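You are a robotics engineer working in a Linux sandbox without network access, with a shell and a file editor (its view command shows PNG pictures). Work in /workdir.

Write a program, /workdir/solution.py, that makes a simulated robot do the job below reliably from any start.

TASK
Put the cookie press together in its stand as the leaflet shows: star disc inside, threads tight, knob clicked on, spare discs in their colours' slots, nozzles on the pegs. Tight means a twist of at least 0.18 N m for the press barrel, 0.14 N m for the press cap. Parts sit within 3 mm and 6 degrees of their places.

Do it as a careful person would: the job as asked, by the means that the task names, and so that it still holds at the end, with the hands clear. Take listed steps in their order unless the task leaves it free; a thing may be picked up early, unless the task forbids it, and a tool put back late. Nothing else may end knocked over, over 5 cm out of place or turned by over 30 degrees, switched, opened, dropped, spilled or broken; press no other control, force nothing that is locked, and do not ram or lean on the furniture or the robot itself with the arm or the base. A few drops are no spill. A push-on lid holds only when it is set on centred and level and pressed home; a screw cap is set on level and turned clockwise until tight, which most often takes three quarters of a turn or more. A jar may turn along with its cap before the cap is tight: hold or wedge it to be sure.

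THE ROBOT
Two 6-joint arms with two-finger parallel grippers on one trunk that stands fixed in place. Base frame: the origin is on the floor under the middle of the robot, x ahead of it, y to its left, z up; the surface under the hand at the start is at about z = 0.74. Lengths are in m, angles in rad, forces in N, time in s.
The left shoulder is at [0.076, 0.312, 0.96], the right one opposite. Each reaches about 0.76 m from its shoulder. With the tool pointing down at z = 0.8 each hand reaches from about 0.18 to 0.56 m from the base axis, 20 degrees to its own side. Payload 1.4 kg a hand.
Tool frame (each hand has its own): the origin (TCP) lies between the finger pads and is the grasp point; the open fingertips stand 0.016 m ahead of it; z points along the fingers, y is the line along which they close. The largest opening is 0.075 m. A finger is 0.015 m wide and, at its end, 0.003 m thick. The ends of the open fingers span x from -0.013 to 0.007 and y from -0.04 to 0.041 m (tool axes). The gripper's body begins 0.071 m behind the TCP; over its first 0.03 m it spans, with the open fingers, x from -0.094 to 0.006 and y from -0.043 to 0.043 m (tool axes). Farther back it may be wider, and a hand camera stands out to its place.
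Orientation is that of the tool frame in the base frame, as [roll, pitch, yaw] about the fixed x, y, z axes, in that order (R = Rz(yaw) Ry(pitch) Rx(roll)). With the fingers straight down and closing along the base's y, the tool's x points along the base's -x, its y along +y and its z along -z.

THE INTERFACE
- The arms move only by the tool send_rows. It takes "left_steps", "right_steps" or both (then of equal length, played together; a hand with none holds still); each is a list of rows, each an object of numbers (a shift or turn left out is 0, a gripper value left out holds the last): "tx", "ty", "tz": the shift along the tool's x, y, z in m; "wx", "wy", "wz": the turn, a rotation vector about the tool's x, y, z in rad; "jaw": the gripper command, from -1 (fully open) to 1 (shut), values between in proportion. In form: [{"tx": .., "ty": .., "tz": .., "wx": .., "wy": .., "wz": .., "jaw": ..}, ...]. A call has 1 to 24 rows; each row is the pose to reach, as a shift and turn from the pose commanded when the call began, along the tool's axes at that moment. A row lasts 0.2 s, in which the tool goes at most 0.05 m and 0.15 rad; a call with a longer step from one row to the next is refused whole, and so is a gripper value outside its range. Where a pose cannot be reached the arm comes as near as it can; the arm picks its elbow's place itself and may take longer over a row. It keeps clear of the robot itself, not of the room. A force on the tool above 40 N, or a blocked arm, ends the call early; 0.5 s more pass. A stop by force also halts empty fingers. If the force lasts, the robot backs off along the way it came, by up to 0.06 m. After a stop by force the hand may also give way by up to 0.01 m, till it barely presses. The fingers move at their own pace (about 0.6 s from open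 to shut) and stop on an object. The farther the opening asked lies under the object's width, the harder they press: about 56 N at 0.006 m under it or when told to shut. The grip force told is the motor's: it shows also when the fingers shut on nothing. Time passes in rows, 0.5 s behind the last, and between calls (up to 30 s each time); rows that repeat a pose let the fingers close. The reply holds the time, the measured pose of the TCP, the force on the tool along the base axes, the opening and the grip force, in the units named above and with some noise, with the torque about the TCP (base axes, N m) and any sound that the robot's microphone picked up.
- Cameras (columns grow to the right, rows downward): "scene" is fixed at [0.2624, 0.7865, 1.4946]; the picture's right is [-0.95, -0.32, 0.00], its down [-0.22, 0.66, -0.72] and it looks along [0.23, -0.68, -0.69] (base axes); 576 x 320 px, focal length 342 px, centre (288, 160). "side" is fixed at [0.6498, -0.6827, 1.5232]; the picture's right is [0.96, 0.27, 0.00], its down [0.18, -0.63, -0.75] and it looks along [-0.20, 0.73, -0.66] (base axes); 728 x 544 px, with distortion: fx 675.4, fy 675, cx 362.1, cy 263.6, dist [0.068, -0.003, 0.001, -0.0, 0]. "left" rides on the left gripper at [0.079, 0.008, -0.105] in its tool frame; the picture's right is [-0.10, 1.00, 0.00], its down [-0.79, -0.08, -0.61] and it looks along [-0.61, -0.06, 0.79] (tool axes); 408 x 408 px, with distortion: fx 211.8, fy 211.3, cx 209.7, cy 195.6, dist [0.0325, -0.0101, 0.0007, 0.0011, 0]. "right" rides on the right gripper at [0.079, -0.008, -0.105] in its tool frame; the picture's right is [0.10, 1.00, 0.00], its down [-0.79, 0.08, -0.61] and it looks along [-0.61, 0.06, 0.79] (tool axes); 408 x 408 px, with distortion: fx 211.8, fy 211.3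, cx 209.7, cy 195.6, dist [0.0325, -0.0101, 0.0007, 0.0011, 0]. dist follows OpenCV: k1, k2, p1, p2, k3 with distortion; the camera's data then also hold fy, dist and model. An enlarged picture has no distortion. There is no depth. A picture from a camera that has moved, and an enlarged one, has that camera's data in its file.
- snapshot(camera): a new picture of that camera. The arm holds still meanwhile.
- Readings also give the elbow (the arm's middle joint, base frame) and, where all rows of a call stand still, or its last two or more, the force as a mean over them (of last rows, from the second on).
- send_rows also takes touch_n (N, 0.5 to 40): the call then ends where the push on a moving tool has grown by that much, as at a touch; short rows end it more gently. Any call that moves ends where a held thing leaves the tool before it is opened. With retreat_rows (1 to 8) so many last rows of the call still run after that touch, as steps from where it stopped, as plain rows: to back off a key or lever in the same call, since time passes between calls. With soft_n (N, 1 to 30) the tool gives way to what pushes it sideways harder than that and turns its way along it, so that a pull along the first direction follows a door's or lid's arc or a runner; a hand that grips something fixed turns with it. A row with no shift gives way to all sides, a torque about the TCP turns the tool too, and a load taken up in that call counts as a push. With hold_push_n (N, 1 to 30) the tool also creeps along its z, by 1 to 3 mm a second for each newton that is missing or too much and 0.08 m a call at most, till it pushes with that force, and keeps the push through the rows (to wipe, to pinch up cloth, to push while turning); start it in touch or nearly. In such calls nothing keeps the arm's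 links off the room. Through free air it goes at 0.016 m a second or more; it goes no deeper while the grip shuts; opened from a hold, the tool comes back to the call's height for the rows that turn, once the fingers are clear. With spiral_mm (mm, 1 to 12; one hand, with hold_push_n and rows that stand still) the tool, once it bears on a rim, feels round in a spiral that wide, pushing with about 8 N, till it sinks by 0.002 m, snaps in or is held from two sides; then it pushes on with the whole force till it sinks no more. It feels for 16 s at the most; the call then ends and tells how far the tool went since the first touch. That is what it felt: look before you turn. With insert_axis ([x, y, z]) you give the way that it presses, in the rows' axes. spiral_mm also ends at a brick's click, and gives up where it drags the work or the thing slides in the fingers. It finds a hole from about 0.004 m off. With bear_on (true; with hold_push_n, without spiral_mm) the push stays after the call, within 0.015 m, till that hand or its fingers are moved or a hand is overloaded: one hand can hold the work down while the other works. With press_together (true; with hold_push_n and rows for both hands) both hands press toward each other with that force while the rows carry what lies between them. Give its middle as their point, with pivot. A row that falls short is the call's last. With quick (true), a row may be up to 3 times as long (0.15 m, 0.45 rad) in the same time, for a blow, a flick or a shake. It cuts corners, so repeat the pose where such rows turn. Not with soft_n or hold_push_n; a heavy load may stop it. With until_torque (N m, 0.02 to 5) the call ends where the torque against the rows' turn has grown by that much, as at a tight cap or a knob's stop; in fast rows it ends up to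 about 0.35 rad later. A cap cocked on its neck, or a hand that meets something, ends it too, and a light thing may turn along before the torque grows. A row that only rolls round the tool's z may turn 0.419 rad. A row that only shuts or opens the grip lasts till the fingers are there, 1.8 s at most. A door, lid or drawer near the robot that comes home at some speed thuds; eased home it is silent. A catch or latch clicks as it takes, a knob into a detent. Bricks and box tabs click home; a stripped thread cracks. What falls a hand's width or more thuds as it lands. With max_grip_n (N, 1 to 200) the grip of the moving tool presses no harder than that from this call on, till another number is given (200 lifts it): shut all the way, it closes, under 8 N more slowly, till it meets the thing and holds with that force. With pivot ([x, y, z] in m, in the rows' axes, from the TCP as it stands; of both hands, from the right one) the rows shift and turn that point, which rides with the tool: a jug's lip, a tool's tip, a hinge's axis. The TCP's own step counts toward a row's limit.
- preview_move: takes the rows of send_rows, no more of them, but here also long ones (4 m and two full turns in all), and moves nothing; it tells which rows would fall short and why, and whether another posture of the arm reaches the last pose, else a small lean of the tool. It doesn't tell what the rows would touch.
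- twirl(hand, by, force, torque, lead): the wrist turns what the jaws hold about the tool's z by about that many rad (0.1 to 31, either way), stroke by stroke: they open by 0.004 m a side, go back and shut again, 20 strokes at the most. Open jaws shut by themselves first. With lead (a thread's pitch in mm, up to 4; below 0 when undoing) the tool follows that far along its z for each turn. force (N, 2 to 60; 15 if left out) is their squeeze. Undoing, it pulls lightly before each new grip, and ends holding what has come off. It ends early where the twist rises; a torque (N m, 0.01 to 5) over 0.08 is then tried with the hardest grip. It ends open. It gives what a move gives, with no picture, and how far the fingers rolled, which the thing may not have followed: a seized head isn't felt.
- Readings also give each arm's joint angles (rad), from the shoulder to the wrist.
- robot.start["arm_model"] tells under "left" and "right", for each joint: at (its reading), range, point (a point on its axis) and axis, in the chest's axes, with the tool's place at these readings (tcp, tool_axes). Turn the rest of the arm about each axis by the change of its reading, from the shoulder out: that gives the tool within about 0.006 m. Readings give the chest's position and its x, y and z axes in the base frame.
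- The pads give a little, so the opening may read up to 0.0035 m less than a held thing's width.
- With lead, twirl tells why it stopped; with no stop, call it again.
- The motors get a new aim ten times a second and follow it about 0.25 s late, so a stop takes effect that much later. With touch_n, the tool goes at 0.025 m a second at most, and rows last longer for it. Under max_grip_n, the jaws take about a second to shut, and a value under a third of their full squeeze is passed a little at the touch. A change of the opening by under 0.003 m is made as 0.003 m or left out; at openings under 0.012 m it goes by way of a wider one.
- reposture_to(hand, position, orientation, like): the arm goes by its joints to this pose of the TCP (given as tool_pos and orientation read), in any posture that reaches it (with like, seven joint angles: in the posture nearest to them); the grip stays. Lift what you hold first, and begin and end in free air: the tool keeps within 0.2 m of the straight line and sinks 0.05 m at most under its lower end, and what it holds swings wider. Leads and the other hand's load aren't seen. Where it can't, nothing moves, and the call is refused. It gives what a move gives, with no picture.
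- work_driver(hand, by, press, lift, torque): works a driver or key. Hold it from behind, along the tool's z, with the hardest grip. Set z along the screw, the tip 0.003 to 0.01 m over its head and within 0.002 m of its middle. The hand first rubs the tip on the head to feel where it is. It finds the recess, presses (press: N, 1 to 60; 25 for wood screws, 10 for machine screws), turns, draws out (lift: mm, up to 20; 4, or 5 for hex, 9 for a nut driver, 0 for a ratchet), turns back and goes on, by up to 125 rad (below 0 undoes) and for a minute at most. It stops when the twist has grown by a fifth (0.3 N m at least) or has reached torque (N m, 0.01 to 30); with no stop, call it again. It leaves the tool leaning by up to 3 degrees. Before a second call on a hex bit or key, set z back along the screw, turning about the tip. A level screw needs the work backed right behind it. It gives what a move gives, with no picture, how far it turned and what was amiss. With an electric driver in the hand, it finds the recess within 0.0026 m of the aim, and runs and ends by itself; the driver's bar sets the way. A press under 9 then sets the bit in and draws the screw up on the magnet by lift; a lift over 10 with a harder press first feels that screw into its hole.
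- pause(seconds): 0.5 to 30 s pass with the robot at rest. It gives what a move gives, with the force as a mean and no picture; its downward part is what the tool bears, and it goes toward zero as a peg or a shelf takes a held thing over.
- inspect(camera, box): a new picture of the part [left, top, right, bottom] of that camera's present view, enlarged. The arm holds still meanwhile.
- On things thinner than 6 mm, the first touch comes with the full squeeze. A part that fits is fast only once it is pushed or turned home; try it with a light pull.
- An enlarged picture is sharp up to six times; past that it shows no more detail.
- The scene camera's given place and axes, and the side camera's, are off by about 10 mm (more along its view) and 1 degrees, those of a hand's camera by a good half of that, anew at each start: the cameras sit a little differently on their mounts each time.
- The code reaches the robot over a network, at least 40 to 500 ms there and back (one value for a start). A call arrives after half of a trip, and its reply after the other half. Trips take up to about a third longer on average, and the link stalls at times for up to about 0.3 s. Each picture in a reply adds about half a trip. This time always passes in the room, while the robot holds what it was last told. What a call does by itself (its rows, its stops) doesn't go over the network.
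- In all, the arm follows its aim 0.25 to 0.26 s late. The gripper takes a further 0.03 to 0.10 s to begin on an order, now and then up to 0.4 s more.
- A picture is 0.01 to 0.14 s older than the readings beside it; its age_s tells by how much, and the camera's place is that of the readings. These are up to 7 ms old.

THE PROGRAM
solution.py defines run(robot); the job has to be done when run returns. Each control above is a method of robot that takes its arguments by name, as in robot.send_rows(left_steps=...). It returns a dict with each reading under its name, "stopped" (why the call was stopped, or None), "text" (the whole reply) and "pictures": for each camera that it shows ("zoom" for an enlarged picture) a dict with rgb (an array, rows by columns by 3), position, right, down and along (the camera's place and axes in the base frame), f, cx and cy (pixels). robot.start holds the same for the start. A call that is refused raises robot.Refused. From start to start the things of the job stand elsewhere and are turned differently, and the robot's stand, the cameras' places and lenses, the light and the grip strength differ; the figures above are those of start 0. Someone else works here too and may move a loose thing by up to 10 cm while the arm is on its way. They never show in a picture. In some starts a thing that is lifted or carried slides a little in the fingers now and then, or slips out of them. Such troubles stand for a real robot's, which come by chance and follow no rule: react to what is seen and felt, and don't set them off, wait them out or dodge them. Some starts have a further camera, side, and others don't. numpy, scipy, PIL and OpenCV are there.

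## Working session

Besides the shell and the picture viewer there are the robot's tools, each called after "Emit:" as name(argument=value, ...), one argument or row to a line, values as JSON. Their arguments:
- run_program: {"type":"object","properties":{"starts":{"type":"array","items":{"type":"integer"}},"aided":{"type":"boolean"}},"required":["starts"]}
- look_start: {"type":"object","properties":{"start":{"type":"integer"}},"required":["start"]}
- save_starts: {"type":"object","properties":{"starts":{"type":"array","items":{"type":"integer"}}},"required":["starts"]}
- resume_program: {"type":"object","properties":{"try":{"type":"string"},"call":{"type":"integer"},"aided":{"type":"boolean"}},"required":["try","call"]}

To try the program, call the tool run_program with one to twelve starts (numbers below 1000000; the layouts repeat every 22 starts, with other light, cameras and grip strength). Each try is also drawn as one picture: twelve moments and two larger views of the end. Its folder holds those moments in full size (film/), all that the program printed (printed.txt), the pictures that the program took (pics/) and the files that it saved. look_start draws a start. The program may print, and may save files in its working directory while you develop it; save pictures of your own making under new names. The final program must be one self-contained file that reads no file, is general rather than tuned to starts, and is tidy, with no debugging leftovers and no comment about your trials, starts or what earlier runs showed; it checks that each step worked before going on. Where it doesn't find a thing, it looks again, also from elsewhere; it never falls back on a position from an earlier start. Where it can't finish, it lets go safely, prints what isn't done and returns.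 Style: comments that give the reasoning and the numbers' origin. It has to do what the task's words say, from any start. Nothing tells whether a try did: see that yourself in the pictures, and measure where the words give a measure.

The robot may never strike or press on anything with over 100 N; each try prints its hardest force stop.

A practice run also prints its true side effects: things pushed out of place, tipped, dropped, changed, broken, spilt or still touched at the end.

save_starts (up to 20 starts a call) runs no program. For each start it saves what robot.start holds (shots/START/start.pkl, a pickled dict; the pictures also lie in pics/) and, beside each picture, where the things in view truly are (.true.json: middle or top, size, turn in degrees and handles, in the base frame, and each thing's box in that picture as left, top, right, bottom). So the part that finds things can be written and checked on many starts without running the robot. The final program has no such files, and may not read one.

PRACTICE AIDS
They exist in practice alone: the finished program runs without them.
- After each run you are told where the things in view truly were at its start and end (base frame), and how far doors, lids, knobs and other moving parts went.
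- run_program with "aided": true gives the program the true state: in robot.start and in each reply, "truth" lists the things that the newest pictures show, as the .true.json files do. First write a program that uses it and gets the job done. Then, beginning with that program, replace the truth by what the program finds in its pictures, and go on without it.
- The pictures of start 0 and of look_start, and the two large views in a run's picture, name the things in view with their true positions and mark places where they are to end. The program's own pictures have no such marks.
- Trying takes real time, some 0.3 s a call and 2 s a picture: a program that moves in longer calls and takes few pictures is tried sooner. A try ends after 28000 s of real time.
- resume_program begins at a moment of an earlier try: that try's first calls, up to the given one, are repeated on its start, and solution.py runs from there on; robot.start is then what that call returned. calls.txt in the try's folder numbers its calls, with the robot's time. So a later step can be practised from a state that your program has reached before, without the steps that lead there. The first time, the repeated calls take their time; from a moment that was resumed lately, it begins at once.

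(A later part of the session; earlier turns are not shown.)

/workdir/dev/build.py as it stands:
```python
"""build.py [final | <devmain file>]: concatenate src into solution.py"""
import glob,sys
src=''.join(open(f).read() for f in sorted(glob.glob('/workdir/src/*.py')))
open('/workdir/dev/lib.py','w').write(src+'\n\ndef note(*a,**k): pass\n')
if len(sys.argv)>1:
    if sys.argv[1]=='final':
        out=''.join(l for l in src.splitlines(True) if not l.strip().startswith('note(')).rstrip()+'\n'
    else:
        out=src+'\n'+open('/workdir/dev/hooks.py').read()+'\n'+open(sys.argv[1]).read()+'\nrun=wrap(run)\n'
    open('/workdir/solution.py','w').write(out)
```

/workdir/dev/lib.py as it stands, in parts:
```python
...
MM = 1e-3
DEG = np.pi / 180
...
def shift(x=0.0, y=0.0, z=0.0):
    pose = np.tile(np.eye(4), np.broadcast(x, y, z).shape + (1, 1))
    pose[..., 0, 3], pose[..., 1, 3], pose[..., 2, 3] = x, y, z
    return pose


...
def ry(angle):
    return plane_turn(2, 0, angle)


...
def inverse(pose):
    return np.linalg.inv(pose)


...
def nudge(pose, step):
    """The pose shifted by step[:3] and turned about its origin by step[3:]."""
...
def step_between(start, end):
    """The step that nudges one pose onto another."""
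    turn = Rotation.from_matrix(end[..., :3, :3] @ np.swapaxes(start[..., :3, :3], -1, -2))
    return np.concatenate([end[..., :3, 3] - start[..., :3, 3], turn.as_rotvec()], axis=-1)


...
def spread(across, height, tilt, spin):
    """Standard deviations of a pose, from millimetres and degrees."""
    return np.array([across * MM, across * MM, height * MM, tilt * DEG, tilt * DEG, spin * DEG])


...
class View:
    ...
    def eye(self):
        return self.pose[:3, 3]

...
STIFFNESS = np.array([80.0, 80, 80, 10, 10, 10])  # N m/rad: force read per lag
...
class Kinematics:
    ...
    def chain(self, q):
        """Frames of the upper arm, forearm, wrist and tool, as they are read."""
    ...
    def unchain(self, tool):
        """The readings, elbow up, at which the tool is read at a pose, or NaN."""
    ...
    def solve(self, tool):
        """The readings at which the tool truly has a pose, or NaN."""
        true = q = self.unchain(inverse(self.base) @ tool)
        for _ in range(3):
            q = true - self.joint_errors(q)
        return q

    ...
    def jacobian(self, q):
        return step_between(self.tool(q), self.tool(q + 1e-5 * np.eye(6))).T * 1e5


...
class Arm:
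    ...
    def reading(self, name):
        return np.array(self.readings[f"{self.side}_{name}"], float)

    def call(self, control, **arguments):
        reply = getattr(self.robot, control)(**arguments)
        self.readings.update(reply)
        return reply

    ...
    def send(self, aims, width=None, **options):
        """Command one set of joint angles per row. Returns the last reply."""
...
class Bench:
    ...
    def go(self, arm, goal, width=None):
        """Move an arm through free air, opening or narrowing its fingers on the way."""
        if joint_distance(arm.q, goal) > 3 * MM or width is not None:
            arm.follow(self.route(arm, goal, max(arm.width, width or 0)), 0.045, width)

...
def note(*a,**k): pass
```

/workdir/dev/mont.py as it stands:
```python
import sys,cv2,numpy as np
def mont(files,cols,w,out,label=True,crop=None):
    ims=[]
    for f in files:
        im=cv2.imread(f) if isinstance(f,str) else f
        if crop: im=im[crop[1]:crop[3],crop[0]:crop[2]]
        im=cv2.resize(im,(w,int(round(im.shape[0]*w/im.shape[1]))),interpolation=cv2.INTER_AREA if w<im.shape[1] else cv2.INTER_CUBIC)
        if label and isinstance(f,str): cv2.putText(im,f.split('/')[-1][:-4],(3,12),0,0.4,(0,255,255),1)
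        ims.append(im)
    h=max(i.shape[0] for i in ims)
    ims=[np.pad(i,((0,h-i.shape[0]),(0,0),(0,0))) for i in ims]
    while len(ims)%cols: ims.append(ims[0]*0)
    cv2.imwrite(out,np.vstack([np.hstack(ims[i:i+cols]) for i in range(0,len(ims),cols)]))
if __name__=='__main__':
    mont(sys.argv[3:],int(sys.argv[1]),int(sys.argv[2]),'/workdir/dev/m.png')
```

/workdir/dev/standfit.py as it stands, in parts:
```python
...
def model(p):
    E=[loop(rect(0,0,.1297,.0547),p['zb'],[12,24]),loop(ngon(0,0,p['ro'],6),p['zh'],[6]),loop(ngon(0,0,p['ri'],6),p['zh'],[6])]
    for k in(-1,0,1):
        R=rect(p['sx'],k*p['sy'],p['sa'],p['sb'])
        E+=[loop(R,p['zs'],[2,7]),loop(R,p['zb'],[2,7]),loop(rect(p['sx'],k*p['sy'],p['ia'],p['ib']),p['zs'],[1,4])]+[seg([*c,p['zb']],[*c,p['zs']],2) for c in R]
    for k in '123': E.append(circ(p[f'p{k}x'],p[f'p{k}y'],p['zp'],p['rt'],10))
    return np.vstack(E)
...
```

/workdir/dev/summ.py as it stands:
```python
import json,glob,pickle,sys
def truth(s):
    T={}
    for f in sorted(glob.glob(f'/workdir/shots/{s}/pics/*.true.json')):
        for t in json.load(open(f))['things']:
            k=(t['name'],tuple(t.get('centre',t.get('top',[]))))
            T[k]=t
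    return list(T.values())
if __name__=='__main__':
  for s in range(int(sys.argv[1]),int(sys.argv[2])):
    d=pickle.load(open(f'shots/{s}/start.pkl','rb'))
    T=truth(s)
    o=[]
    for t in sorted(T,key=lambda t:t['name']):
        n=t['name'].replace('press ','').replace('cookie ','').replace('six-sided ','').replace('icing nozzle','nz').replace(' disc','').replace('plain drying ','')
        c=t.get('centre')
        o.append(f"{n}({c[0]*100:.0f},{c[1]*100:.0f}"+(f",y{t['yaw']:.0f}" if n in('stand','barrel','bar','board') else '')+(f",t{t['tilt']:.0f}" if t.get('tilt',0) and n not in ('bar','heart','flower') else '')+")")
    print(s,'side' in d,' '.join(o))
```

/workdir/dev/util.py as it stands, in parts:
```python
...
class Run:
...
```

```bash
cd /workdir/dev; cat > t8.py <<'E'
from util import *
r=Run(10)
for side in ('left','right'):
    a=r.arms[side];P=None;qb=None
    for n,name,k,o in r.log:
        if name=='reposture_to' and k['hand']==side:
            P=shift(*k['position']);P[:3,:3]=Rotation.from_euler('xyz',k['orientation']).as_matrix()
        if name=='send_rows' and side+'_steps' in k:
            row=k[side+'_steps'][-1];P=P@nudge(np.eye(4),[row[x] for x in('tx','ty','tz','wx','wy','wz')])
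            r.readings.update(o);q=a.q;aim=a.model.unchain(P)
            if (60<n<80 or 165<n<184 or n<44) and qb is not None: print(n,' '.join('%5.2f'%x for x in ((aim-qb)/DEG).clip(-9,9)),'|',' '.join('%5.2f'%x for x in ((q-qb)/DEG).clip(-9,9)),'|',' '.join('%5.2f'%x for x in (aim-q)/DEG))
            qb=q
E
python3 t8.py
```

```text
12  9.00 -3.54  3.91 -1.83  9.00  9.00 |  9.00 -2.77  3.15 -1.58  9.00  9.00 |  0.70 -0.78  0.76 -0.25  0.64  0.77
22 -9.00  9.00  9.00 -9.00 -9.00  9.00 | -9.00  9.00  9.00 -9.00 -9.00  9.00 | -0.47  0.60  0.49 -0.57 -0.60  0.25
24 -9.00 -9.00 -1.27  9.00 -9.00 -9.00 | -9.00 -9.00 -1.07  9.00 -9.00 -9.00 | -0.19 -0.46 -0.20  0.16 -0.46 -0.45
25 -1.11 -0.91 -0.28  0.70 -1.39 -8.61 | -0.75 -0.33 -0.00  0.43 -0.78 -7.96 | -0.37 -0.58 -0.27  0.28 -0.61 -0.65
27 -3.01 -9.00  9.00 -9.00 -2.97  9.00 | -2.99 -9.00  9.00 -9.00 -2.80  9.00 | -0.03 -0.59  0.55 -0.49 -0.17  0.51
29 -9.00 -1.74  9.00 -9.00 -9.00  9.00 | -9.00 -1.32  9.00 -9.00 -9.00  9.00 | -0.51 -0.41  0.24 -0.44 -0.61  0.27
31  9.00  9.00 -9.00  9.00  9.00  2.01 |  9.00  9.00 -9.00  9.00  9.00  2.29 |  0.28  0.59 -0.10  0.93  0.33 -0.28
33  9.00  5.01 -9.00 -0.96  9.00 -9.00 |  9.00  4.49 -9.00 -1.03  9.00 -9.00 |  0.09  0.53 -0.32  0.07  0.23 -0.71
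35  9.00 -1.60  7.86 -5.06  9.00 -9.00 |  9.00 -0.69  7.20 -4.79  9.00 -9.00 |  0.19 -0.91  0.66 -0.28  0.74 -0.29
37  3.27 -9.00  9.00 -9.00  9.00  9.00 |  2.99 -9.00  9.00 -9.00  9.00  9.00 |  0.28 -0.79  0.37 -0.21  0.49  0.21
39 -5.56 -9.00  9.00 -9.00 -3.55  9.00 | -5.82 -9.00  9.00 -9.00 -4.15  9.00 |  0.26  0.47 -0.01 -0.16  0.60  0.36
41 -8.75 -9.00  6.31  9.00 -9.00 -9.00 | -9.00 -9.00  5.93  9.00 -9.00 -9.00 |  0.53  0.04  0.38  0.51  0.47  0.05
42 -1.89  8.85  1.70  4.20 -4.75 -9.00 | -2.65  8.90  2.16  3.92 -6.09 -9.00 |  0.76 -0.04 -0.46  0.28  1.33 -0.14
61  0.52  0.24 -0.21  0.28 -0.02  0.89 |  0.40  0.31 -0.18  0.14 -0.01  0.58 |  0.12 -0.07 -0.03  0.14 -0.01  0.31
62  0.28 -0.79 -1.07  1.75 -0.51 -0.63 |  0.13 -0.67 -0.44  1.26 -0.59 -0.57 |  0.15 -0.12 -0.62  0.49  0.08 -0.06
63 -0.14 -0.09  0.53 -0.47  1.00  0.78 | -0.56 -0.20  0.13 -0.19  0.21  0.28 |  0.42  0.11  0.41 -0.28  0.79  0.50
64  0.67  0.15  0.45 -0.34  1.00  0.21 |  0.28  0.19  0.16  0.02  0.69  0.12 |  0.40 -0.04  0.29 -0.36  0.31  0.09
65 -0.00 -0.76  0.42  0.96 -0.45 -0.67 |  0.40 -0.89  0.45  0.30  0.11 -0.11 | -0.40  0.13 -0.03  0.66 -0.56 -0.56
66 -0.68  0.21 -1.03  0.71 -0.84 -0.84 | -0.63  0.08 -0.44  0.52 -0.87 -0.80 | -0.06  0.13 -0.59  0.20  0.03 -0.04
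67  0.16  0.25  0.16 -0.77  0.89  0.88 | -0.18  0.23 -0.02 -0.14  0.20  0.51 |  0.34  0.02  0.18 -0.63  0.69  0.37
68 -0.30  0.14 -0.94  0.93  0.16 -0.58 | -0.14 -0.11 -0.29  0.67  0.15 -0.40 | -0.16  0.25 -0.65  0.26  0.01 -0.17
69 -0.23  0.40 -0.27 -0.63 -0.37  0.10 | -0.20 -0.00 -0.04 -0.04 -0.19 -0.01 | -0.03  0.40 -0.24 -0.59 -0.18  0.11
70  0.43  0.55 -0.24 -0.20  0.20  0.11 |  0.20  0.30 -0.07  0.03  0.02  0.12 |  0.23  0.26 -0.16 -0.23  0.18 -0.01
71  0.49  1.05 -1.34  1.03  0.85  0.99 |  0.04  0.69 -0.88  0.78  0.41  0.69 |  0.45  0.36 -0.46  0.25  0.44  0.30
72  0.58  0.42  0.33 -0.19 -0.34 -0.02 |  0.85  0.35  0.03 -0.01  0.24  0.40 | -0.27  0.07  0.29 -0.18 -0.57 -0.42
73 -0.72 -0.21  0.39 -0.18 -0.85 -0.67 | -0.27  0.13  0.01 -0.02 -0.15 -0.12 | -0.45 -0.34  0.39 -0.16 -0.70 -0.55
74  0.52 -0.06 -0.62  0.40  0.89  0.86 |  0.15 -0.15 -0.13  0.06  0.20  0.40 |  0.37  0.09 -0.48  0.35  0.69  0.46
75  0.55  0.27 -0.04  0.40  0.83  0.12 |  0.61  0.58 -0.06  0.12  0.90  0.40 | -0.06 -0.31  0.02  0.28 -0.07 -0.28
76 -0.69 -0.68  0.43 -0.18 -1.33 -0.71 | -0.31 -0.27  0.05 -0.08 -0.91 -0.11 | -0.38 -0.41  0.38 -0.10 -0.42 -0.60
77 -1.61  0.79 -1.28 -0.72 -1.61 -1.32 | -1.20  0.96 -0.63 -0.85 -1.20 -1.10 | -0.41 -0.17 -0.64  0.13 -0.40 -0.22
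78 -0.44 -0.39 -0.75  1.00  0.43  0.75 | -0.30 -0.26 -0.21  0.33  0.40  0.51 | -0.14 -0.13 -0.54  0.67  0.03  0.24
79  0.30  0.06  0.43  0.93 -0.75 -0.50 |  0.17  0.24  0.08  0.31 -0.96 -0.40 |  0.12 -0.18  0.35  0.62  0.22 -0.10
166 -0.22 -2.23  2.71 -1.94  0.19 -0.82 | -0.23 -0.78  1.43 -1.04  0.07 -0.63 |  0.01 -1.46  1.28 -0.89  0.13 -0.19
167  0.37 -1.68  1.56 -1.17  0.13  0.12 |  0.22 -0.24  0.32 -0.27 -0.02  0.24 |  0.15 -1.43  1.24 -0.90  0.15 -0.12
168 -0.11 -1.48  1.52 -1.18  0.15 -0.40 | -0.09 -0.44  0.96 -0.62  0.02 -0.12 | -0.02 -1.04  0.56 -0.55  0.13 -0.28
169 -0.08  0.68 -0.68  0.49  0.73  0.52 | -0.02  0.17 -0.87  0.92  0.24  0.52 | -0.06  0.51  0.18 -0.43  0.50  0.00
170 -0.08 -1.24  1.24 -1.17  0.09 -0.62 |  0.02 -0.40  1.45 -1.42  0.11 -0.52 | -0.10 -0.83 -0.21  0.25 -0.02 -0.10
171 -0.14  0.85 -0.98  0.71 -0.40  0.27 | -0.11  0.22 -0.79  0.82 -0.23  0.00 | -0.03  0.64 -0.20 -0.11 -0.17  0.27
172  0.06  1.01 -0.33 -0.55  0.81 -0.32 |  0.06  0.19  0.02 -0.62  0.30 -0.12 |  0.01  0.82 -0.35  0.08  0.52 -0.20
173 -0.10  0.97 -0.50  0.29  0.16 -0.04 | -0.00  0.16  0.03 -0.06 -0.01  0.00 | -0.10  0.80 -0.53  0.35  0.18 -0.04
174 -0.14  0.84 -0.70  0.63  0.18 -0.04 |  0.00  0.03 -0.03  0.01  0.02 -0.00 | -0.14  0.80 -0.67  0.62  0.16 -0.04
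175 -0.30 -0.98  0.75 -0.32 -0.49 -0.44 | -0.10 -0.11  0.02  0.52 -0.21  0.01 | -0.20 -0.87  0.73 -0.84 -0.28 -0.45
176 -0.25  0.85  0.86 -1.12 -0.35 -0.63 | -0.08  0.16  0.89 -1.30 -0.22 -0.46 | -0.17  0.70 -0.03  0.18 -0.13 -0.17
177  0.01 -0.99 -1.31  0.96  0.64  0.42 |  0.10 -0.04 -0.63  0.66  0.42  0.28 | -0.09 -0.96 -0.68  0.30  0.22  0.14
178 -0.01  1.08 -1.77  1.74 -0.44  0.45 |  0.03  0.21 -1.65  1.71 -0.19  0.29 | -0.04  0.87 -0.12  0.03 -0.25  0.16
179 -0.22  0.97  0.93 -0.37 -0.03 -0.03 | -0.04  0.33  0.45 -0.34  0.01  0.11 | -0.18  0.64  0.48 -0.03 -0.05 -0.15
180 -0.01 -1.12  0.54  0.07 -0.31 -0.15 |  0.10 -0.01 -0.02  0.33  0.01 -0.00 | -0.11 -1.11  0.56 -0.26 -0.32 -0.14
181  0.01 -1.55  1.60 -0.91  0.75  0.47 | -0.01 -0.56  0.95 -0.64  0.27  0.29 |  0.02 -0.99  0.66 -0.27  0.48  0.18
182  0.02  0.77  0.75 -0.43  0.61 -0.01 |  0.07  0.05  0.71 -0.46  0.30 -0.11 | -0.05  0.72  0.04  0.03  0.30  0.11
183 -0.23 -0.13 -0.96  0.35 -0.42  0.11 | -0.17 -0.10 -0.18 -0.07 -0.06 -0.06 | -0.06 -0.03 -0.78  0.42 -0.35  0.16
```

```bash
cd /workdir/dev; cat > t8.py <<'E'
from util import *
r=Run(10)
for side in ('left','right'):
    a=r.arms[side];P=None;qb=None;D=[]
    for n,name,k,o in r.log:
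        if name=='reposture_to' and k['hand']==side:
            P=shift(*k['position']);P[:3,:3]=Rotation.from_euler('xyz',k['orientation']).as_matrix()
        if name=='send_rows' and side+'_steps' in k:
            row=k[side+'_steps'][-1];P=P@nudge(np.eye(4),[row[x] for x in('tx','ty','tz','wx','wy','wz')])
            r.readings.update(o);q=a.q
            if qb is not None: D.append((P,qb,q))
            qb=q
    P,qb,q=map(np.array,zip(*D));mv=np.abs(q-qb)>.25*DEG;sg=np.sign(q-qb)
    def ev(P,name):
        res=(a.model.unchain(P)-q)/DEG;o=[]
        for j in range(6):
            A=np.c_[sg[:,j],np.ones(len(q))][mv[:,j]];x=np.linalg.lstsq(A,res[mv[:,j],j],rcond=None)[0];o.append([*x,np.std(A@x-res[mv[:,j],j])])
        print(side,name,*np.array(o).T.round(2))
    ev(P,'none')
    for seq in('xyz','XYZ','zyx'):
      for g in (.01,.02,DEG,.5*DEG):
        Q=P.copy();e=Rotation.from_matrix(P[:,:3,:3]).as_euler(seq);Q[:,:3,:3]=Rotation.from_euler(seq,(e/g).round()*g).as_matrix();ev(Q,(seq,round(g,4)))
      break
    for g in (.001,.002):
        Q=P.copy();Q[:,:3,3]=(P[:,:3,3]/g).round()*g;ev(Q,g)
    for g in (.01,):
        Q=P.copy();e=Rotation.from_matrix(P[:,:3,:3]).as_quat();Q[:,:3,:3]=Rotation.from_quat((e/g).round()*g).as_matrix();ev(Q,'quat')
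        Q=P.copy();Q[:,:3,:3]=Rotation.from_matrix((P[:,:3,:3]/g).round()*g).as_matrix();ev(Q,'mat')
E
python3 t8.py
```

```text
left none [0.18 0.32 0.4  0.35 0.26 0.3 ] [ 0.05 -0.08 -0.02  0.03  0.07  0.01] [0.3  0.33 0.29 0.29 0.39 0.26]
left ('xyz', 0.01) [0.21 0.36 0.42 0.35 0.3  0.31] [ 0.04 -0.04 -0.07  0.09  0.09 -0.05] [0.29 0.36 0.38 0.45 0.44 0.32]
left ('xyz', 0.02) [0.21 0.19 0.36 0.33 0.26 0.23] [ 0.06 -0.13  0.01 -0.01  0.09  0.03] [0.43 0.47 0.43 0.5  0.57 0.47]
left ('xyz', 0.0175) [0.25 0.32 0.46 0.42 0.36 0.23] [ 0.07 -0.1  -0.02 -0.03  0.13 -0.01] [0.44 0.45 0.4  0.43 0.6  0.43]
left ('xyz', 0.0087) [0.15 0.35 0.48 0.43 0.24 0.31] [ 0.08 -0.08 -0.01 -0.01  0.17  0.03] [0.34 0.38 0.32 0.38 0.45 0.34]
left 0.001 [0.19 0.33 0.41 0.33 0.24 0.3 ] [ 0.06 -0.07 -0.01  0.01  0.08  0.03] [0.33 0.35 0.31 0.3  0.4  0.29]
left 0.002 [0.23 0.31 0.38 0.34 0.25 0.3 ] [ 0.04 -0.1   0.02  0.02  0.05 -0.01] [0.38 0.42 0.41 0.38 0.41 0.33]
left quat [0.22 0.32 0.4  0.43 0.33 0.27] [ 0.09 -0.07  0.01 -0.04  0.11  0.1 ] [0.37 0.49 0.69 0.75 0.44 0.49]
left mat [0.2  0.33 0.42 0.32 0.31 0.35] [ 0.09 -0.08 -0.02  0.03  0.09 -0.01] [0.3  0.36 0.32 0.31 0.38 0.32]
right none [0.24 0.76 0.34 0.2  0.39 0.27] [-0.   -0.16  0.1  -0.1   0.05 -0.05] [0.16 0.35 0.55 0.43 0.22 0.24]
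right ('xyz', 0.01) [0.25 0.79 0.43 0.23 0.41 0.3 ] [-0.02 -0.15  0.01 -0.02  0.02 -0.05] [0.15 0.44 0.71 0.64 0.25 0.31]
right ('xyz', 0.02) [0.21 0.81 0.31 0.25 0.43 0.35] [-0.01 -0.17  0.18 -0.14 -0.02 -0.12] [0.29 0.61 1.01 0.86 0.57 0.51]
right ('xyz', 0.0175) [0.27 0.76 0.33 0.03 0.57 0.31] [ 0.01 -0.16  0.07 -0.11  0.07 -0.  ] [0.19 0.61 1.03 0.89 0.37 0.39]
right ('xyz', 0.0087) [0.23 0.72 0.28 0.16 0.36 0.24] [ 0.   -0.18  0.17 -0.14  0.05 -0.04] [0.16 0.43 0.69 0.55 0.22 0.26]
right 0.001 [0.25 0.8  0.4  0.22 0.39 0.28] [-0.01 -0.16  0.08 -0.07  0.05 -0.05] [0.16 0.36 0.57 0.44 0.22 0.23]
right 0.002 [0.26 0.78 0.33 0.19 0.4  0.25] [-0.02 -0.18  0.18 -0.14  0.05 -0.06] [0.2  0.41 0.62 0.47 0.23 0.27]
right quat [0.25 0.76 0.32 0.23 0.28 0.22] [ 0.03 -0.22  0.3  -0.28  0.16 -0.02] [0.24 0.67 1.15 0.94 0.49 0.51]
right mat [0.22 0.79 0.35 0.23 0.37 0.29] [ 0.   -0.18  0.13 -0.13  0.07 -0.04] [0.17 0.37 0.66 0.57 0.26 0.29]
```

```bash
cd /workdir/dev; cat > t8.py <<'E'
from util import *
r=Run(10)
f=lambda v:' '.join('%5.2f'%x for x in v)
for side in ('left','right'):
    a=r.arms[side];P=None;Tb=None
    for n,name,k,o in r.log:
        if name=='reposture_to' and k['hand']==side:
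            P=shift(*k['position']);P[:3,:3]=Rotation.from_euler('xyz',k['orientation']).as_matrix()
        if name=='send_rows' and side+'_steps' in k:
            row=k[side+'_steps'][-1];st=np.array([row[x] for x in('tx','ty','tz','wx','wy','wz')]);P=P@nudge(np.eye(4),st)
            r.readings.update(o);T=a.model.chain(a.q)[-1];u=spread(1,1,1,1)
            if (60<n<80 or 165<n<184): print(n,f(st/u),'|',f(step_between(np.eye(4),inverse(Tb)@T)/u),'|',f(step_between(np.eye(4),inverse(T)@P)/u),o['t'])
            Tb=T
E
python3 t8.py
```

```text
61 -2.14 -2.77  2.47  0.23 -0.55 -0.02 | -1.68 -0.15  0.30  0.21 -0.30 -0.26 | -0.47 -0.27 -0.23  0.02 -0.10 -0.22 73.6
62 -1.26  3.82 -4.40 -0.18 -0.61  1.02 | -1.73  0.55 -2.44  0.11 -0.68  0.68 |  0.03  3.00 -2.19 -0.27 -0.03  0.12 74.7
63  3.17 -5.57  2.71  0.28  1.14 -1.00 |  2.90 -0.43 -0.40 -0.18  0.62 -0.71 |  0.32 -2.12  0.95  0.19  0.49 -0.17 75.8
64 -0.45  0.27  0.11 -0.01  0.03  0.46 |  0.71 -1.60  0.44  0.34  0.49  0.13 | -0.84 -0.25  0.62 -0.16  0.03  0.16 76.8
65 -0.46 -4.08 -0.81  0.76 -0.49  0.61 | -1.20 -1.64 -0.74 -0.19 -0.18  0.36 | -0.11 -2.69  0.55  0.79 -0.29  0.41 77.8
66  0.99  6.67 -2.77 -0.82 -0.05 -0.05 |  0.20  0.94 -0.60  0.22 -0.42  0.40 |  0.66  3.08 -1.54 -0.25  0.08 -0.04 78.8
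67  1.14 -2.43  1.93 -0.10  0.70 -0.79 |  1.22 -0.51  0.28  0.10  0.33 -0.63 |  0.56  1.18  0.12 -0.45  0.45 -0.21 79.9
68  1.62  1.57 -2.80  0.64 -0.08  0.60 |  1.19 -0.16 -1.28  0.29  0.25  0.35 |  0.99  2.87 -1.43 -0.11  0.13  0.04 80.9
69 -1.07  0.29  1.76 -0.36 -0.32 -0.38 |  0.25  0.23 -0.01 -0.05 -0.05 -0.14 | -0.33  2.93  0.35 -0.42 -0.14 -0.20 82.0
70 -0.87 -1.58  0.18  0.49  0.03  0.40 | -0.84 -0.30  0.52  0.23 -0.13  0.06 | -0.36  1.66  0.02 -0.16  0.02  0.15 83.0
71  1.22  0.71 -2.14  0.85  0.47 -0.67 |  1.23  0.85 -1.35  0.58  0.37 -0.57 | -0.38  1.50 -0.79  0.10  0.13  0.04 84.0
72 -3.31 -3.55  3.16  0.36 -0.88  0.48 | -2.86 -0.61  0.92  0.26 -0.36  0.26 | -0.82 -1.44  1.47  0.21 -0.39  0.27 85.1
73  1.04 -0.22 -0.24 -0.12  0.04 -0.10 |  0.56 -0.48  0.41  0.15  0.03 -0.05 | -0.35 -1.18  0.82 -0.07 -0.39  0.22 86.1
74  1.25  3.90 -3.49 -0.27  0.92 -0.76 |  0.13  0.94 -0.90 -0.24  0.10 -0.33 |  0.78  1.79 -1.75 -0.10  0.43 -0.21 87.1
75 -0.65 -3.39  1.72  0.65  0.01  0.60 | -0.04 -1.28  0.62  0.55  0.47  0.15 |  0.18 -0.32 -0.64  0.00 -0.03  0.24 88.3
76 -1.27 -0.39  1.24 -0.34 -0.82 -0.08 | -1.33  0.45  0.14 -0.26 -0.69 -0.16 |  0.25 -1.16  0.46 -0.08 -0.16  0.31 89.4
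77  2.06 10.73 -1.62 -0.94 -0.30 -0.31 |  1.29  5.24  1.06 -0.38 -0.36  0.17 |  0.96  4.34 -2.21 -0.64 -0.10 -0.17 90.4
78  2.61 -3.02 -1.57  0.55  0.85 -0.91 |  2.58  0.11 -1.67 -0.09  0.61 -0.74 |  1.00  1.20 -2.06  0.01  0.13 -0.34 91.4
79 -4.63 -7.54  4.08  1.35 -1.10  1.27 | -3.67 -1.95  1.58  0.59 -1.09  0.62 | -0.03 -4.36  0.50  0.77  0.12  0.31 92.6
166  2.61 -2.90  2.25  0.20 -0.21  0.02 |  1.94 -1.71  1.08  0.16 -0.11 -0.21 |  0.76 -4.24 -4.59  0.38 -0.74  0.49 215.2
167 -1.54  1.93 -2.19  0.05 -0.40  0.18 | -0.85  1.16 -1.50  0.03 -0.30  0.20 |  0.04 -3.47 -5.29  0.40 -0.84  0.47 216.2
168  1.08 -1.12  1.92  0.02  0.14 -0.06 |  1.39  0.02  0.83  0.04 -0.01  0.01 | -0.29 -4.62 -4.19  0.38 -0.70  0.40 217.2
169  1.04  4.11  6.19  0.21  1.33 -0.14 |  0.44 -1.99 -1.83  0.17  0.25  0.39 |  0.20  1.46  3.86  0.41  0.39 -0.13 218.2
170 -0.00 -5.61 -6.61 -0.05 -1.14  0.33 |  0.11  1.53  2.24  0.19 -0.25 -0.29 |  0.04 -5.65 -5.01  0.17 -0.51  0.48 219.3
171 -0.26  7.74  7.66 -0.68  0.90 -0.49 |  0.33 -1.12 -0.72 -0.28  0.18 -0.08 | -0.70  3.17  3.41 -0.24  0.21  0.07 220.3
172 -1.16 -1.39  1.30  0.98  0.10 -0.52 | -1.86  0.08  1.11  0.38 -0.25  0.11 |  0.02  1.73  3.59  0.35  0.55 -0.57 221.3
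173  0.38  0.87  0.97 -0.38  0.11  0.11 |  0.01  0.97  1.07 -0.04  0.09 -0.08 |  0.40  1.61  3.49  0.02  0.57 -0.37 222.3
174  0.50 -0.49 -0.23 -0.03  0.13 -0.06 | -0.03  0.05  0.09  0.01  0.02 -0.02 |  0.93  1.08  3.17 -0.03  0.68 -0.42 223.4
175  0.88 -4.55 -5.05 -0.29 -1.04  0.55 |  1.93 -0.18 -0.32 -0.30  0.31 -0.20 | -0.20 -3.30 -1.58 -0.02 -0.67  0.34 224.4
176  0.96  9.40 10.78 -0.46  1.16 -1.16 | -0.97  3.05  4.49 -0.15 -0.20 -0.24 |  1.56  3.05  4.72 -0.34  0.68 -0.58 225.4
177 -2.52 -13.84 -14.91  1.27 -1.45  1.88 | -0.05 -2.43 -2.86  0.40  0.06  0.22 | -1.25 -8.46 -7.16  0.53 -0.83  1.07 226.5
178  1.50 10.60  7.74 -1.20  1.46 -1.29 | -0.23 -2.80 -4.28 -0.25  0.11  0.09 |  0.16  4.87  4.99 -0.42  0.52 -0.32 227.5
179  3.23  2.32  4.46  0.02  0.72 -0.55 |  0.77  3.02  3.50 -0.09  0.35 -0.15 |  2.62  4.18  5.93 -0.31  0.89 -0.72 228.5
180 -1.09 -7.46 -10.95  0.14 -1.36  0.90 |  0.66  0.63 -0.81 -0.07  0.16 -0.28 |  0.64 -3.94 -4.16 -0.11 -0.62  0.46 229.6
181  1.73 -0.85 -0.24  1.03  0.22  0.55 |  1.12 -0.61 -0.35  0.32 -0.09  0.46 |  1.22 -4.20 -4.01  0.60 -0.30  0.56 230.6
182  1.03  9.28 10.27 -0.28  1.24 -1.30 |  0.95  1.99  1.97  0.22  0.26 -0.36 |  1.12  3.01  4.39  0.10  0.69 -0.37 231.6
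183 -2.65 -6.97 -6.64 -0.33 -1.19  1.12 | -0.30 -1.98 -0.13  0.02 -0.16  0.29 | -1.38 -1.94 -2.10 -0.25 -0.35  0.46 232.6
```

```bash
cd /workdir; cat > dev/m2.py <<'E'
def run(robot):
    b=Bench(robot);a=b.arms[0];u=spread(1,1,1,1)
    f=lambda v:' '.join('%5.2f'%x for x in v)
    T=shift(.5,.3,.95)@ry(np.pi-20*DEG);b.go(a,a.model.solve(T))
    T0=a.model.chain(a.aim)[-1];P=[T0]
    def do(tag,steps):
        if steps is None: a.call('pause',seconds=1.)
        else:
            a.call('send_rows',left_steps=[dict(zip(("tx","ty","tz","wx","wy","wz"),(np.array(s)*u).tolist())) for s in steps]);P[0]=P[0]@nudge(np.eye(4),np.array(steps[-1])*u)
        note(tag,f(step_between(np.eye(4),inverse(T0)@P[0])/u),'|',f(step_between(np.eye(4),inverse(T0)@a.model.chain(a.q)[-1])/u),'|',f((a.model.unchain(P[0])-a.q)/DEG))
    Z=[0]*6
    do('p',None);do('z',[Z])
    do('A',[[0,0,0,3,0,0]]);do('p',None);do('z',[Z]);do('z',[Z]);do('zz',[Z]*8)
    for i in range(8): do('B',[[0,0,0,.2,0,0]])
    do('A',[[0,0,0,0,3,0]]);do('p',None);do('z',[Z]);do('zz',[Z]*8)
    for i in range(8): do('B',[[0,0,0,0,.2,0]])
    do('C',[[0,10,0,0,0,0]])
    for i in range(10): do('C',[[0,.15,0,0,0,0]])
    for i in range(6): do('D',[[0,1,0,-.15,0,0]])
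    for i in range(4): do('E',[[0,k,0,-.15*k,0,0] for k in(1,2,3,4)])
E
python3 dev/build.py dev/m2.py
```

```text
(no output)
```

Emit:
run_program(
  starts=[2],
  aided=true,
)

```text
start 2: the program ran to its end; ended at 51 s after 50 calls; force stops 0; side effects: none; picture: runs/011_start2/film.png
truly, at the start (base frame, m): cookie press stand middle [0.438, 0.05, 0.756], turned 15.0 degrees; six-sided press ring middle [0.473, 0.301, 0.76], turned 95.0 degrees; star disc middle [0.451, -0.26, 0.761], turned 102.0 degrees; heart disc middle [0.501, -0.264, 0.773], turned 82.0 degrees; flower disc middle [0.58, -0.275, 0.773], turned 82.0 degrees; bar disc middle [0.541, -0.269, 0.773], turned 82.0 degrees; press plunger middle [0.624, -0.146, 0.806], turned 73.0 degrees; icing nozzle middle [0.48, 0.369, 0.771], turned -22.0 degrees; icing nozzle middle [0.58, 0.34, 0.771], turned 65.0 degrees; icing nozzle middle [0.525, 0.404, 0.771], turned 83.0 degrees; press barrel middle [0.622, 0.409, 0.774], turned 163.0 degrees; press cap middle [0.583, 0.272, 0.758], turned -86.0 degrees; press knob middle [0.614, -0.302, 0.763], turned 90.0 degrees; plain drying board middle [0.537, 0.352, 0.745], turned -97.0 degrees; striped tea towel middle [0.57, -0.43, 0.763], its own corners [[0.57, -0.462, 0.741], [0.68, -0.37, 0.749], [0.567, -0.375, 0.779], [0.414, -0.519, 0.741]], 21% lying open; slotted drying board middle [0.528, -0.212, 0.752], turned -98.0 degrees
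truly, at the end (base frame, m): cookie press stand middle [0.438, 0.05, 0.756], turned 15.0 degrees; six-sided press ring middle [0.473, 0.301, 0.76], turned 95.0 degrees; star disc middle [0.451, -0.26, 0.761], turned 102.0 degrees; heart disc middle [0.501, -0.264, 0.773], turned 82.0 degrees; flower disc middle [0.58, -0.275, 0.773], turned 82.0 degrees; bar disc middle [0.541, -0.269, 0.773], turned 82.0 degrees; press plunger middle [0.624, -0.146, 0.806], turned 73.0 degrees; icing nozzle middle [0.48, 0.369, 0.771], turned -22.0 degrees; icing nozzle middle [0.58, 0.34, 0.771], turned 65.0 degrees; icing nozzle middle [0.525, 0.404, 0.771], turned 83.0 degrees; press barrel middle [0.622, 0.409, 0.774], turned 163.0 degrees; press cap middle [0.583, 0.272, 0.758], turned -86.0 degrees; press knob middle [0.614, -0.302, 0.763], turned 90.0 degrees; plain drying board middle [0.537, 0.352, 0.745], turned -97.0 degrees; striped tea towel middle [0.57, -0.43, 0.763], its own corners [[0.57, -0.462, 0.741], [0.68, -0.37, 0.749], [0.567, -0.375, 0.779], [0.414, -0.519, 0.741]], 21% lying open; cookie press leaflet middle [0.779, 0.064, 0.873], turned -92.0 degrees
```

```bash
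cd /workdir; cut -d']' -f2- runs/011_start2/log.txt
```

```text
 p -0.00  0.00  0.00  0.00  0.00 -0.00 |  2.25  2.24 -3.42 -0.14 -0.12  0.06 |  0.24  0.94 -0.90  0.07 -0.06  0.28
 z -0.00  0.00  0.00  0.00  0.00 -0.00 |  2.25  2.15 -3.42 -0.13 -0.12  0.07 |  0.23  0.94 -0.90  0.07 -0.05  0.28
 A -0.00  0.00  0.00  3.00 -0.00 -0.00 | -0.27 -2.09 -3.14  2.76 -0.44  0.26 | -0.39  0.68 -0.40  0.17 -0.37 -0.12
 p -0.00  0.00  0.00  3.00 -0.00 -0.00 | -0.12 -1.86 -3.00  2.76 -0.40  0.23 | -0.36  0.67 -0.41  0.17 -0.37 -0.12
 z -0.00  0.00  0.00  3.00 -0.00 -0.00 | -0.13 -1.77 -3.00  2.75 -0.40  0.22 | -0.35  0.67 -0.41  0.17 -0.37 -0.12
 z -0.00  0.00  0.00  3.00 -0.00 -0.00 | -0.09 -1.77 -2.92  2.75 -0.39  0.22 | -0.35  0.66 -0.41  0.17 -0.37 -0.12
 zz -0.00  0.00  0.00  3.00 -0.00 -0.00 | -0.02 -1.68 -2.94  2.74 -0.38  0.21 | -0.34  0.66 -0.42  0.16 -0.37 -0.12
 B -0.00  0.00  0.00  3.20  0.00  0.00 |  0.71 -1.87 -2.42  3.05 -0.16  0.04 | -0.31  0.56 -0.41  0.03 -0.26 -0.25
 B -0.00  0.00  0.00  3.40  0.00  0.00 |  0.63 -1.78 -2.43  3.04 -0.15  0.04 | -0.37  0.54 -0.36 -0.00 -0.49 -0.32
 B -0.00  0.00  0.00  3.60  0.00  0.00 |  0.54 -1.78 -2.30  3.04 -0.15  0.03 | -0.45  0.51 -0.32 -0.00 -0.71 -0.40
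 B -0.00  0.00  0.00  3.80  0.00  0.00 | -0.93 -0.78 -1.86  3.39 -0.53 -0.16 | -0.24  0.53 -0.41  0.44 -0.48 -0.41
 B -0.00  0.00  0.00  4.00  0.00 -0.00 | -0.89 -1.28 -1.97  3.87 -0.54 -0.03 | -0.21  0.54 -0.42  0.43 -0.19 -0.26
 B -0.00  0.00  0.00  4.20  0.00 -0.00 | -0.89 -1.28 -1.97  3.87 -0.54 -0.03 | -0.29  0.55 -0.43  0.44 -0.42 -0.33
 B -0.00  0.00  0.00  4.40  0.00 -0.00 | -0.27 -1.54 -1.99  3.90 -0.39 -0.02 | -0.39  0.56 -0.44  0.32 -0.63 -0.41
 B -0.00  0.00  0.00  4.60  0.00 -0.00 | -0.53 -1.38 -1.96  4.24 -0.28  0.01 | -0.32  0.37 -0.12  0.07 -0.47 -0.30
 A -0.00  0.00  0.00  4.60  3.00  0.12 | -0.97 -1.21 -1.51  4.38  2.21  0.20 | -0.24  0.78 -0.90  0.93 -0.27 -0.20
 p -0.00  0.00  0.00  4.60  3.00  0.12 | -0.90 -1.10 -1.35  4.40  2.24  0.16 | -0.21  0.76 -0.91  0.94 -0.24 -0.21
 z -0.00  0.00  0.00  4.60  3.00  0.12 | -0.90 -1.10 -1.35  4.40  2.24  0.16 | -0.21  0.76 -0.91  0.94 -0.24 -0.21
 zz -0.00  0.00  0.00  4.60  3.00  0.12 | -0.90 -1.01 -1.35  4.40  2.24  0.16 | -0.20  0.76 -0.91  0.94 -0.25 -0.21
 B -0.00  0.00  0.00  4.60  3.20  0.13 | -0.66 -0.98 -1.75  4.32  2.83  0.15 | -0.23  0.42 -0.26  0.24 -0.34 -0.22
 B -0.00  0.00  0.00  4.60  3.40  0.14 | -0.66 -0.98 -1.75  4.32  2.83  0.15 | -0.23  0.65 -0.64  0.59 -0.33 -0.24
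 B -0.00  0.00  0.00  4.60  3.60  0.14 | -0.77 -0.89 -1.81  4.31  2.80  0.15 | -0.21  0.88 -1.01  0.95 -0.33 -0.25
 B -0.00  0.00  0.00  4.60  3.80  0.15 | -0.63 -0.63 -2.30  4.30  3.33  0.09 | -0.18  0.59 -0.42  0.33 -0.34 -0.27
 B -0.00  0.00  0.00  4.60  4.00  0.16 | -0.63 -0.63 -2.30  4.30  3.33  0.09 | -0.17  0.82 -0.81  0.69 -0.33 -0.28
 B -0.00  0.00  0.00  4.60  4.20  0.17 | -0.32 -1.08 -1.96  4.31  3.84  0.13 | -0.24  0.52 -0.40  0.27 -0.34 -0.29
 B -0.00  0.00  0.00  4.60  4.40  0.18 | -0.14 -0.72 -2.11  4.32  3.87  0.07 | -0.17  0.78 -0.81  0.59 -0.31 -0.31
 B -0.00  0.00  0.00  4.60  4.60  0.18 | -0.21 -0.72 -2.09  4.32  3.85  0.07 | -0.17  1.00 -1.19  0.96 -0.31 -0.33
 C -0.00  9.97  0.80  4.60  4.60  0.18 | -0.42  8.35 -2.17  4.10  3.79 -0.01 | -0.35  1.13 -1.19  0.93 -0.55 -0.60
 C -0.00 10.12  0.81  4.60  4.60  0.18 | -0.53  8.44 -2.23  4.09  3.77 -0.02 | -0.36  1.14 -1.18  0.94 -0.56 -0.62
 C -0.00 10.27  0.83  4.60  4.60  0.18 | -0.29  8.72 -1.28  4.46  3.99  0.22 | -0.23  0.84 -0.91  0.71 -0.17 -0.23
 C -0.00 10.42  0.84  4.60  4.60  0.18 | -0.39  8.71 -1.34  4.45  3.97  0.10 | -0.25  0.85 -0.90  0.72 -0.18 -0.37
 C -0.00 10.57  0.85  4.60  4.60  0.18 | -0.39  8.71 -1.34  4.45  3.97  0.10 | -0.26  0.85 -0.91  0.72 -0.18 -0.38
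 C -0.00 10.72  0.86  4.60  4.60  0.18 | -0.39  8.85 -1.35  4.46  3.97  0.08 | -0.26  0.85 -0.91  0.72 -0.18 -0.41
 C -0.00 10.86  0.87  4.60  4.60  0.18 | -0.50  8.85 -1.41  4.46  3.95  0.08 | -0.28  0.86 -0.90  0.73 -0.18 -0.42
 C -0.00 11.01  0.89  4.60  4.60  0.18 | -0.50  8.85 -1.41  4.46  3.95  0.08 | -0.30  0.87 -0.90  0.73 -0.19 -0.44
 C -0.00 11.16  0.90  4.60  4.60  0.18 | -0.50  8.94 -1.41  4.45  3.94  0.07 | -0.31  0.87 -0.91  0.74 -0.19 -0.46
 C -0.00 11.31  0.91  4.60  4.60  0.18 | -0.39  9.67 -1.35  4.44  3.96  0.10 | -0.24  0.87 -0.92  0.73 -0.19 -0.37
 C -0.00 11.46  0.92  4.60  4.60  0.18 | -0.39  9.67 -1.35  4.44  3.96  0.10 | -0.26  0.87 -0.92  0.73 -0.20 -0.39
 D -0.00 12.46  1.00  4.45  4.60  0.19 | -0.39  9.85 -1.36  4.43  3.96  0.08 | -0.31  0.88 -0.93  0.72 -0.07 -0.45
 D -0.00 13.46  1.08  4.30  4.60  0.20 | -0.32 11.11 -1.67  4.38  4.05  0.05 | -0.24  0.81 -0.74  0.49  0.05 -0.41
 D -0.00 14.45  1.16  4.15  4.60  0.20 | -0.69 12.51 -1.69  4.32  3.98  0.01 | -0.14  0.80 -0.68  0.51  0.18 -0.36
 D -0.00 15.45  1.23  4.00  4.60  0.21 | -0.64 13.87 -1.35  3.96  4.14 -0.02 | -0.17  0.62 -0.42  0.29 -0.05 -0.43
 D -0.00 16.45  1.30  3.85  4.60  0.21 | -0.72 13.87 -1.33  3.96  4.12 -0.02 | -0.25  0.62 -0.43  0.30  0.08 -0.50
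 D -0.00 17.45  1.36  3.70  4.60  0.22 | -0.79 14.68 -1.32  3.94  4.10 -0.06 | -0.22  0.63 -0.42  0.31  0.22 -0.51
 E -0.01 21.44  1.62  3.10  4.59  0.24 | -0.74 18.11 -1.20  3.49  4.35  0.04 | -0.25  0.36  0.05 -0.16  0.34 -0.45
 E -0.02 25.43  1.84  2.50  4.59  0.27 | -0.35 21.96  0.31  3.01  4.45  0.03 | -0.22  0.23 -0.04 -0.06  0.47 -0.44
 E -0.03 29.43  2.01  1.90  4.59  0.29 | -0.26 25.34  0.25  2.39  4.46  0.16 | -0.32  0.28 -0.07 -0.09  0.41 -0.43
 E -0.04 33.43  2.15  1.30  4.59  0.32 | -0.37 30.28  0.04  1.99  4.38  0.35 | -0.14  0.34 -0.09 -0.08  0.66 -0.08
 real 35 in calls 35
```

```bash
cd /workdir; cat > dev/m2.py <<'E'
def run(robot):
    b=Bench(robot);a=b.arms[0];u=spread(1,1,1,1)
    f=lambda v:' '.join('%5.2f'%x for x in v)
    T=shift(.5,.3,.95)@ry(np.pi-20*DEG);b.go(a,a.model.solve(T))
    q0=a.aim.copy()
    def show(tag):
        w=np.r_[a.reading('wrist_force'),a.reading('torque')]
        note(tag,f((a.q-q0)/DEG),'|',f((a.aim-a.q)/DEG),'|',f(-a.model.jacobian(a.q).T@w/STIFFNESS/DEG),a.readings['t'])
    def rep(aim):
        pose=a.model.chain(aim)[-1]
        a.call("reposture_to", hand=a.side, position=pose[:3, 3].tolist(),orientation=Rotation.from_matrix(pose[:3, :3]).as_euler("xyz").tolist(),like=np.insert(aim, 2, 0).tolist());a.aim=aim
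    d=np.array([1,1,-1,1,1,1])*DEG
    show('0');rep(q0+2*d);show('R')
    for i in range(9): rep(a.aim+.1*d);show('R')
    rep(a.aim-3*d);show('R-')
    for i in range(6): rep(a.aim-.1*d);show('R-')
    def dith(aim,d,n):
        J=a.model.jacobian(aim);e=np.eye(6)[1]*np.sign(d[1]);e*=1.3*MM/np.linalg.norm(J[:3]@e)
        a.send([aim-e*k for k in range(n,-1,-1)])
    dith(a.aim+3*d,d,2);show('D')
    for i in range(9): dith(a.aim+.1*d,d,2);show('D')
    dith(a.aim-3*d,-d,2);show('D-')
    for i in range(6): dith(a.aim-.1*d,-d,2);show('D-')
E
python3 dev/build.py dev/m2.py
```

```text
(no output)
```

Emit:
run_program(
  starts=[2],
  aided=true,
)

```text
start 2: the program ran to its end; ended at 38 s after 36 calls; force stops 0; side effects: none; picture: runs/012_start2/film.png
truly, at the start (base frame, m): cookie press stand middle [0.438, 0.05, 0.756], turned 15.0 degrees; six-sided press ring middle [0.473, 0.301, 0.76], turned 95.0 degrees; star disc middle [0.451, -0.26, 0.761], turned 102.0 degrees; heart disc middle [0.501, -0.264, 0.773], turned 82.0 degrees; flower disc middle [0.58, -0.275, 0.773], turned 82.0 degrees; bar disc middle [0.541, -0.269, 0.773], turned 82.0 degrees; press plunger middle [0.624, -0.146, 0.806], turned 73.0 degrees; icing nozzle middle [0.48, 0.369, 0.771], turned -22.0 degrees; icing nozzle middle [0.58, 0.34, 0.771], turned 65.0 degrees; icing nozzle middle [0.525, 0.404, 0.771], turned 83.0 degrees; press barrel middle [0.622, 0.409, 0.774], turned 163.0 degrees; press cap middle [0.583, 0.272, 0.758], turned -86.0 degrees; press knob middle [0.614, -0.302, 0.763], turned 90.0 degrees; plain drying board middle [0.537, 0.352, 0.745], turned -97.0 degrees; striped tea towel middle [0.57, -0.43, 0.763], its own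 corners [[0.57, -0.462, 0.741], [0.68, -0.37, 0.749], [0.567, -0.375, 0.779], [0.414, -0.519, 0.741]], 21% lying open; slotted drying board middle [0.528, -0.212, 0.752], turned -98.0 degrees
truly, at the end (base frame, m): cookie press stand middle [0.438, 0.05, 0.756], turned 15.0 degrees; six-sided press ring middle [0.473, 0.301, 0.76], turned 95.0 degrees; star disc middle [0.451, -0.26, 0.761], turned 102.0 degrees; heart disc middle [0.501, -0.264, 0.773], turned 82.0 degrees; flower disc middle [0.58, -0.275, 0.773], turned 82.0 degrees; bar disc middle [0.541, -0.269, 0.773], turned 82.0 degrees; press plunger middle [0.624, -0.146, 0.806], turned 73.0 degrees; icing nozzle middle [0.48, 0.369, 0.771], turned -22.0 degrees; icing nozzle middle [0.58, 0.34, 0.771], turned 65.0 degrees; icing nozzle middle [0.525, 0.404, 0.771], turned 83.0 degrees; press barrel middle [0.622, 0.409, 0.774], turned 163.0 degrees; press cap middle [0.583, 0.272, 0.758], turned -86.0 degrees; press knob middle [0.614, -0.302, 0.763], turned 90.0 degrees; plain drying board middle [0.537, 0.352, 0.745], turned -97.0 degrees; striped tea towel middle [0.57, -0.43, 0.763], its own corners [[0.57, -0.462, 0.741], [0.68, -0.37, 0.749], [0.567, -0.375, 0.779], [0.414, -0.519, 0.741]], 21% lying open; cookie press leaflet middle [0.779, 0.064, 0.873], turned -92.0 degrees
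```

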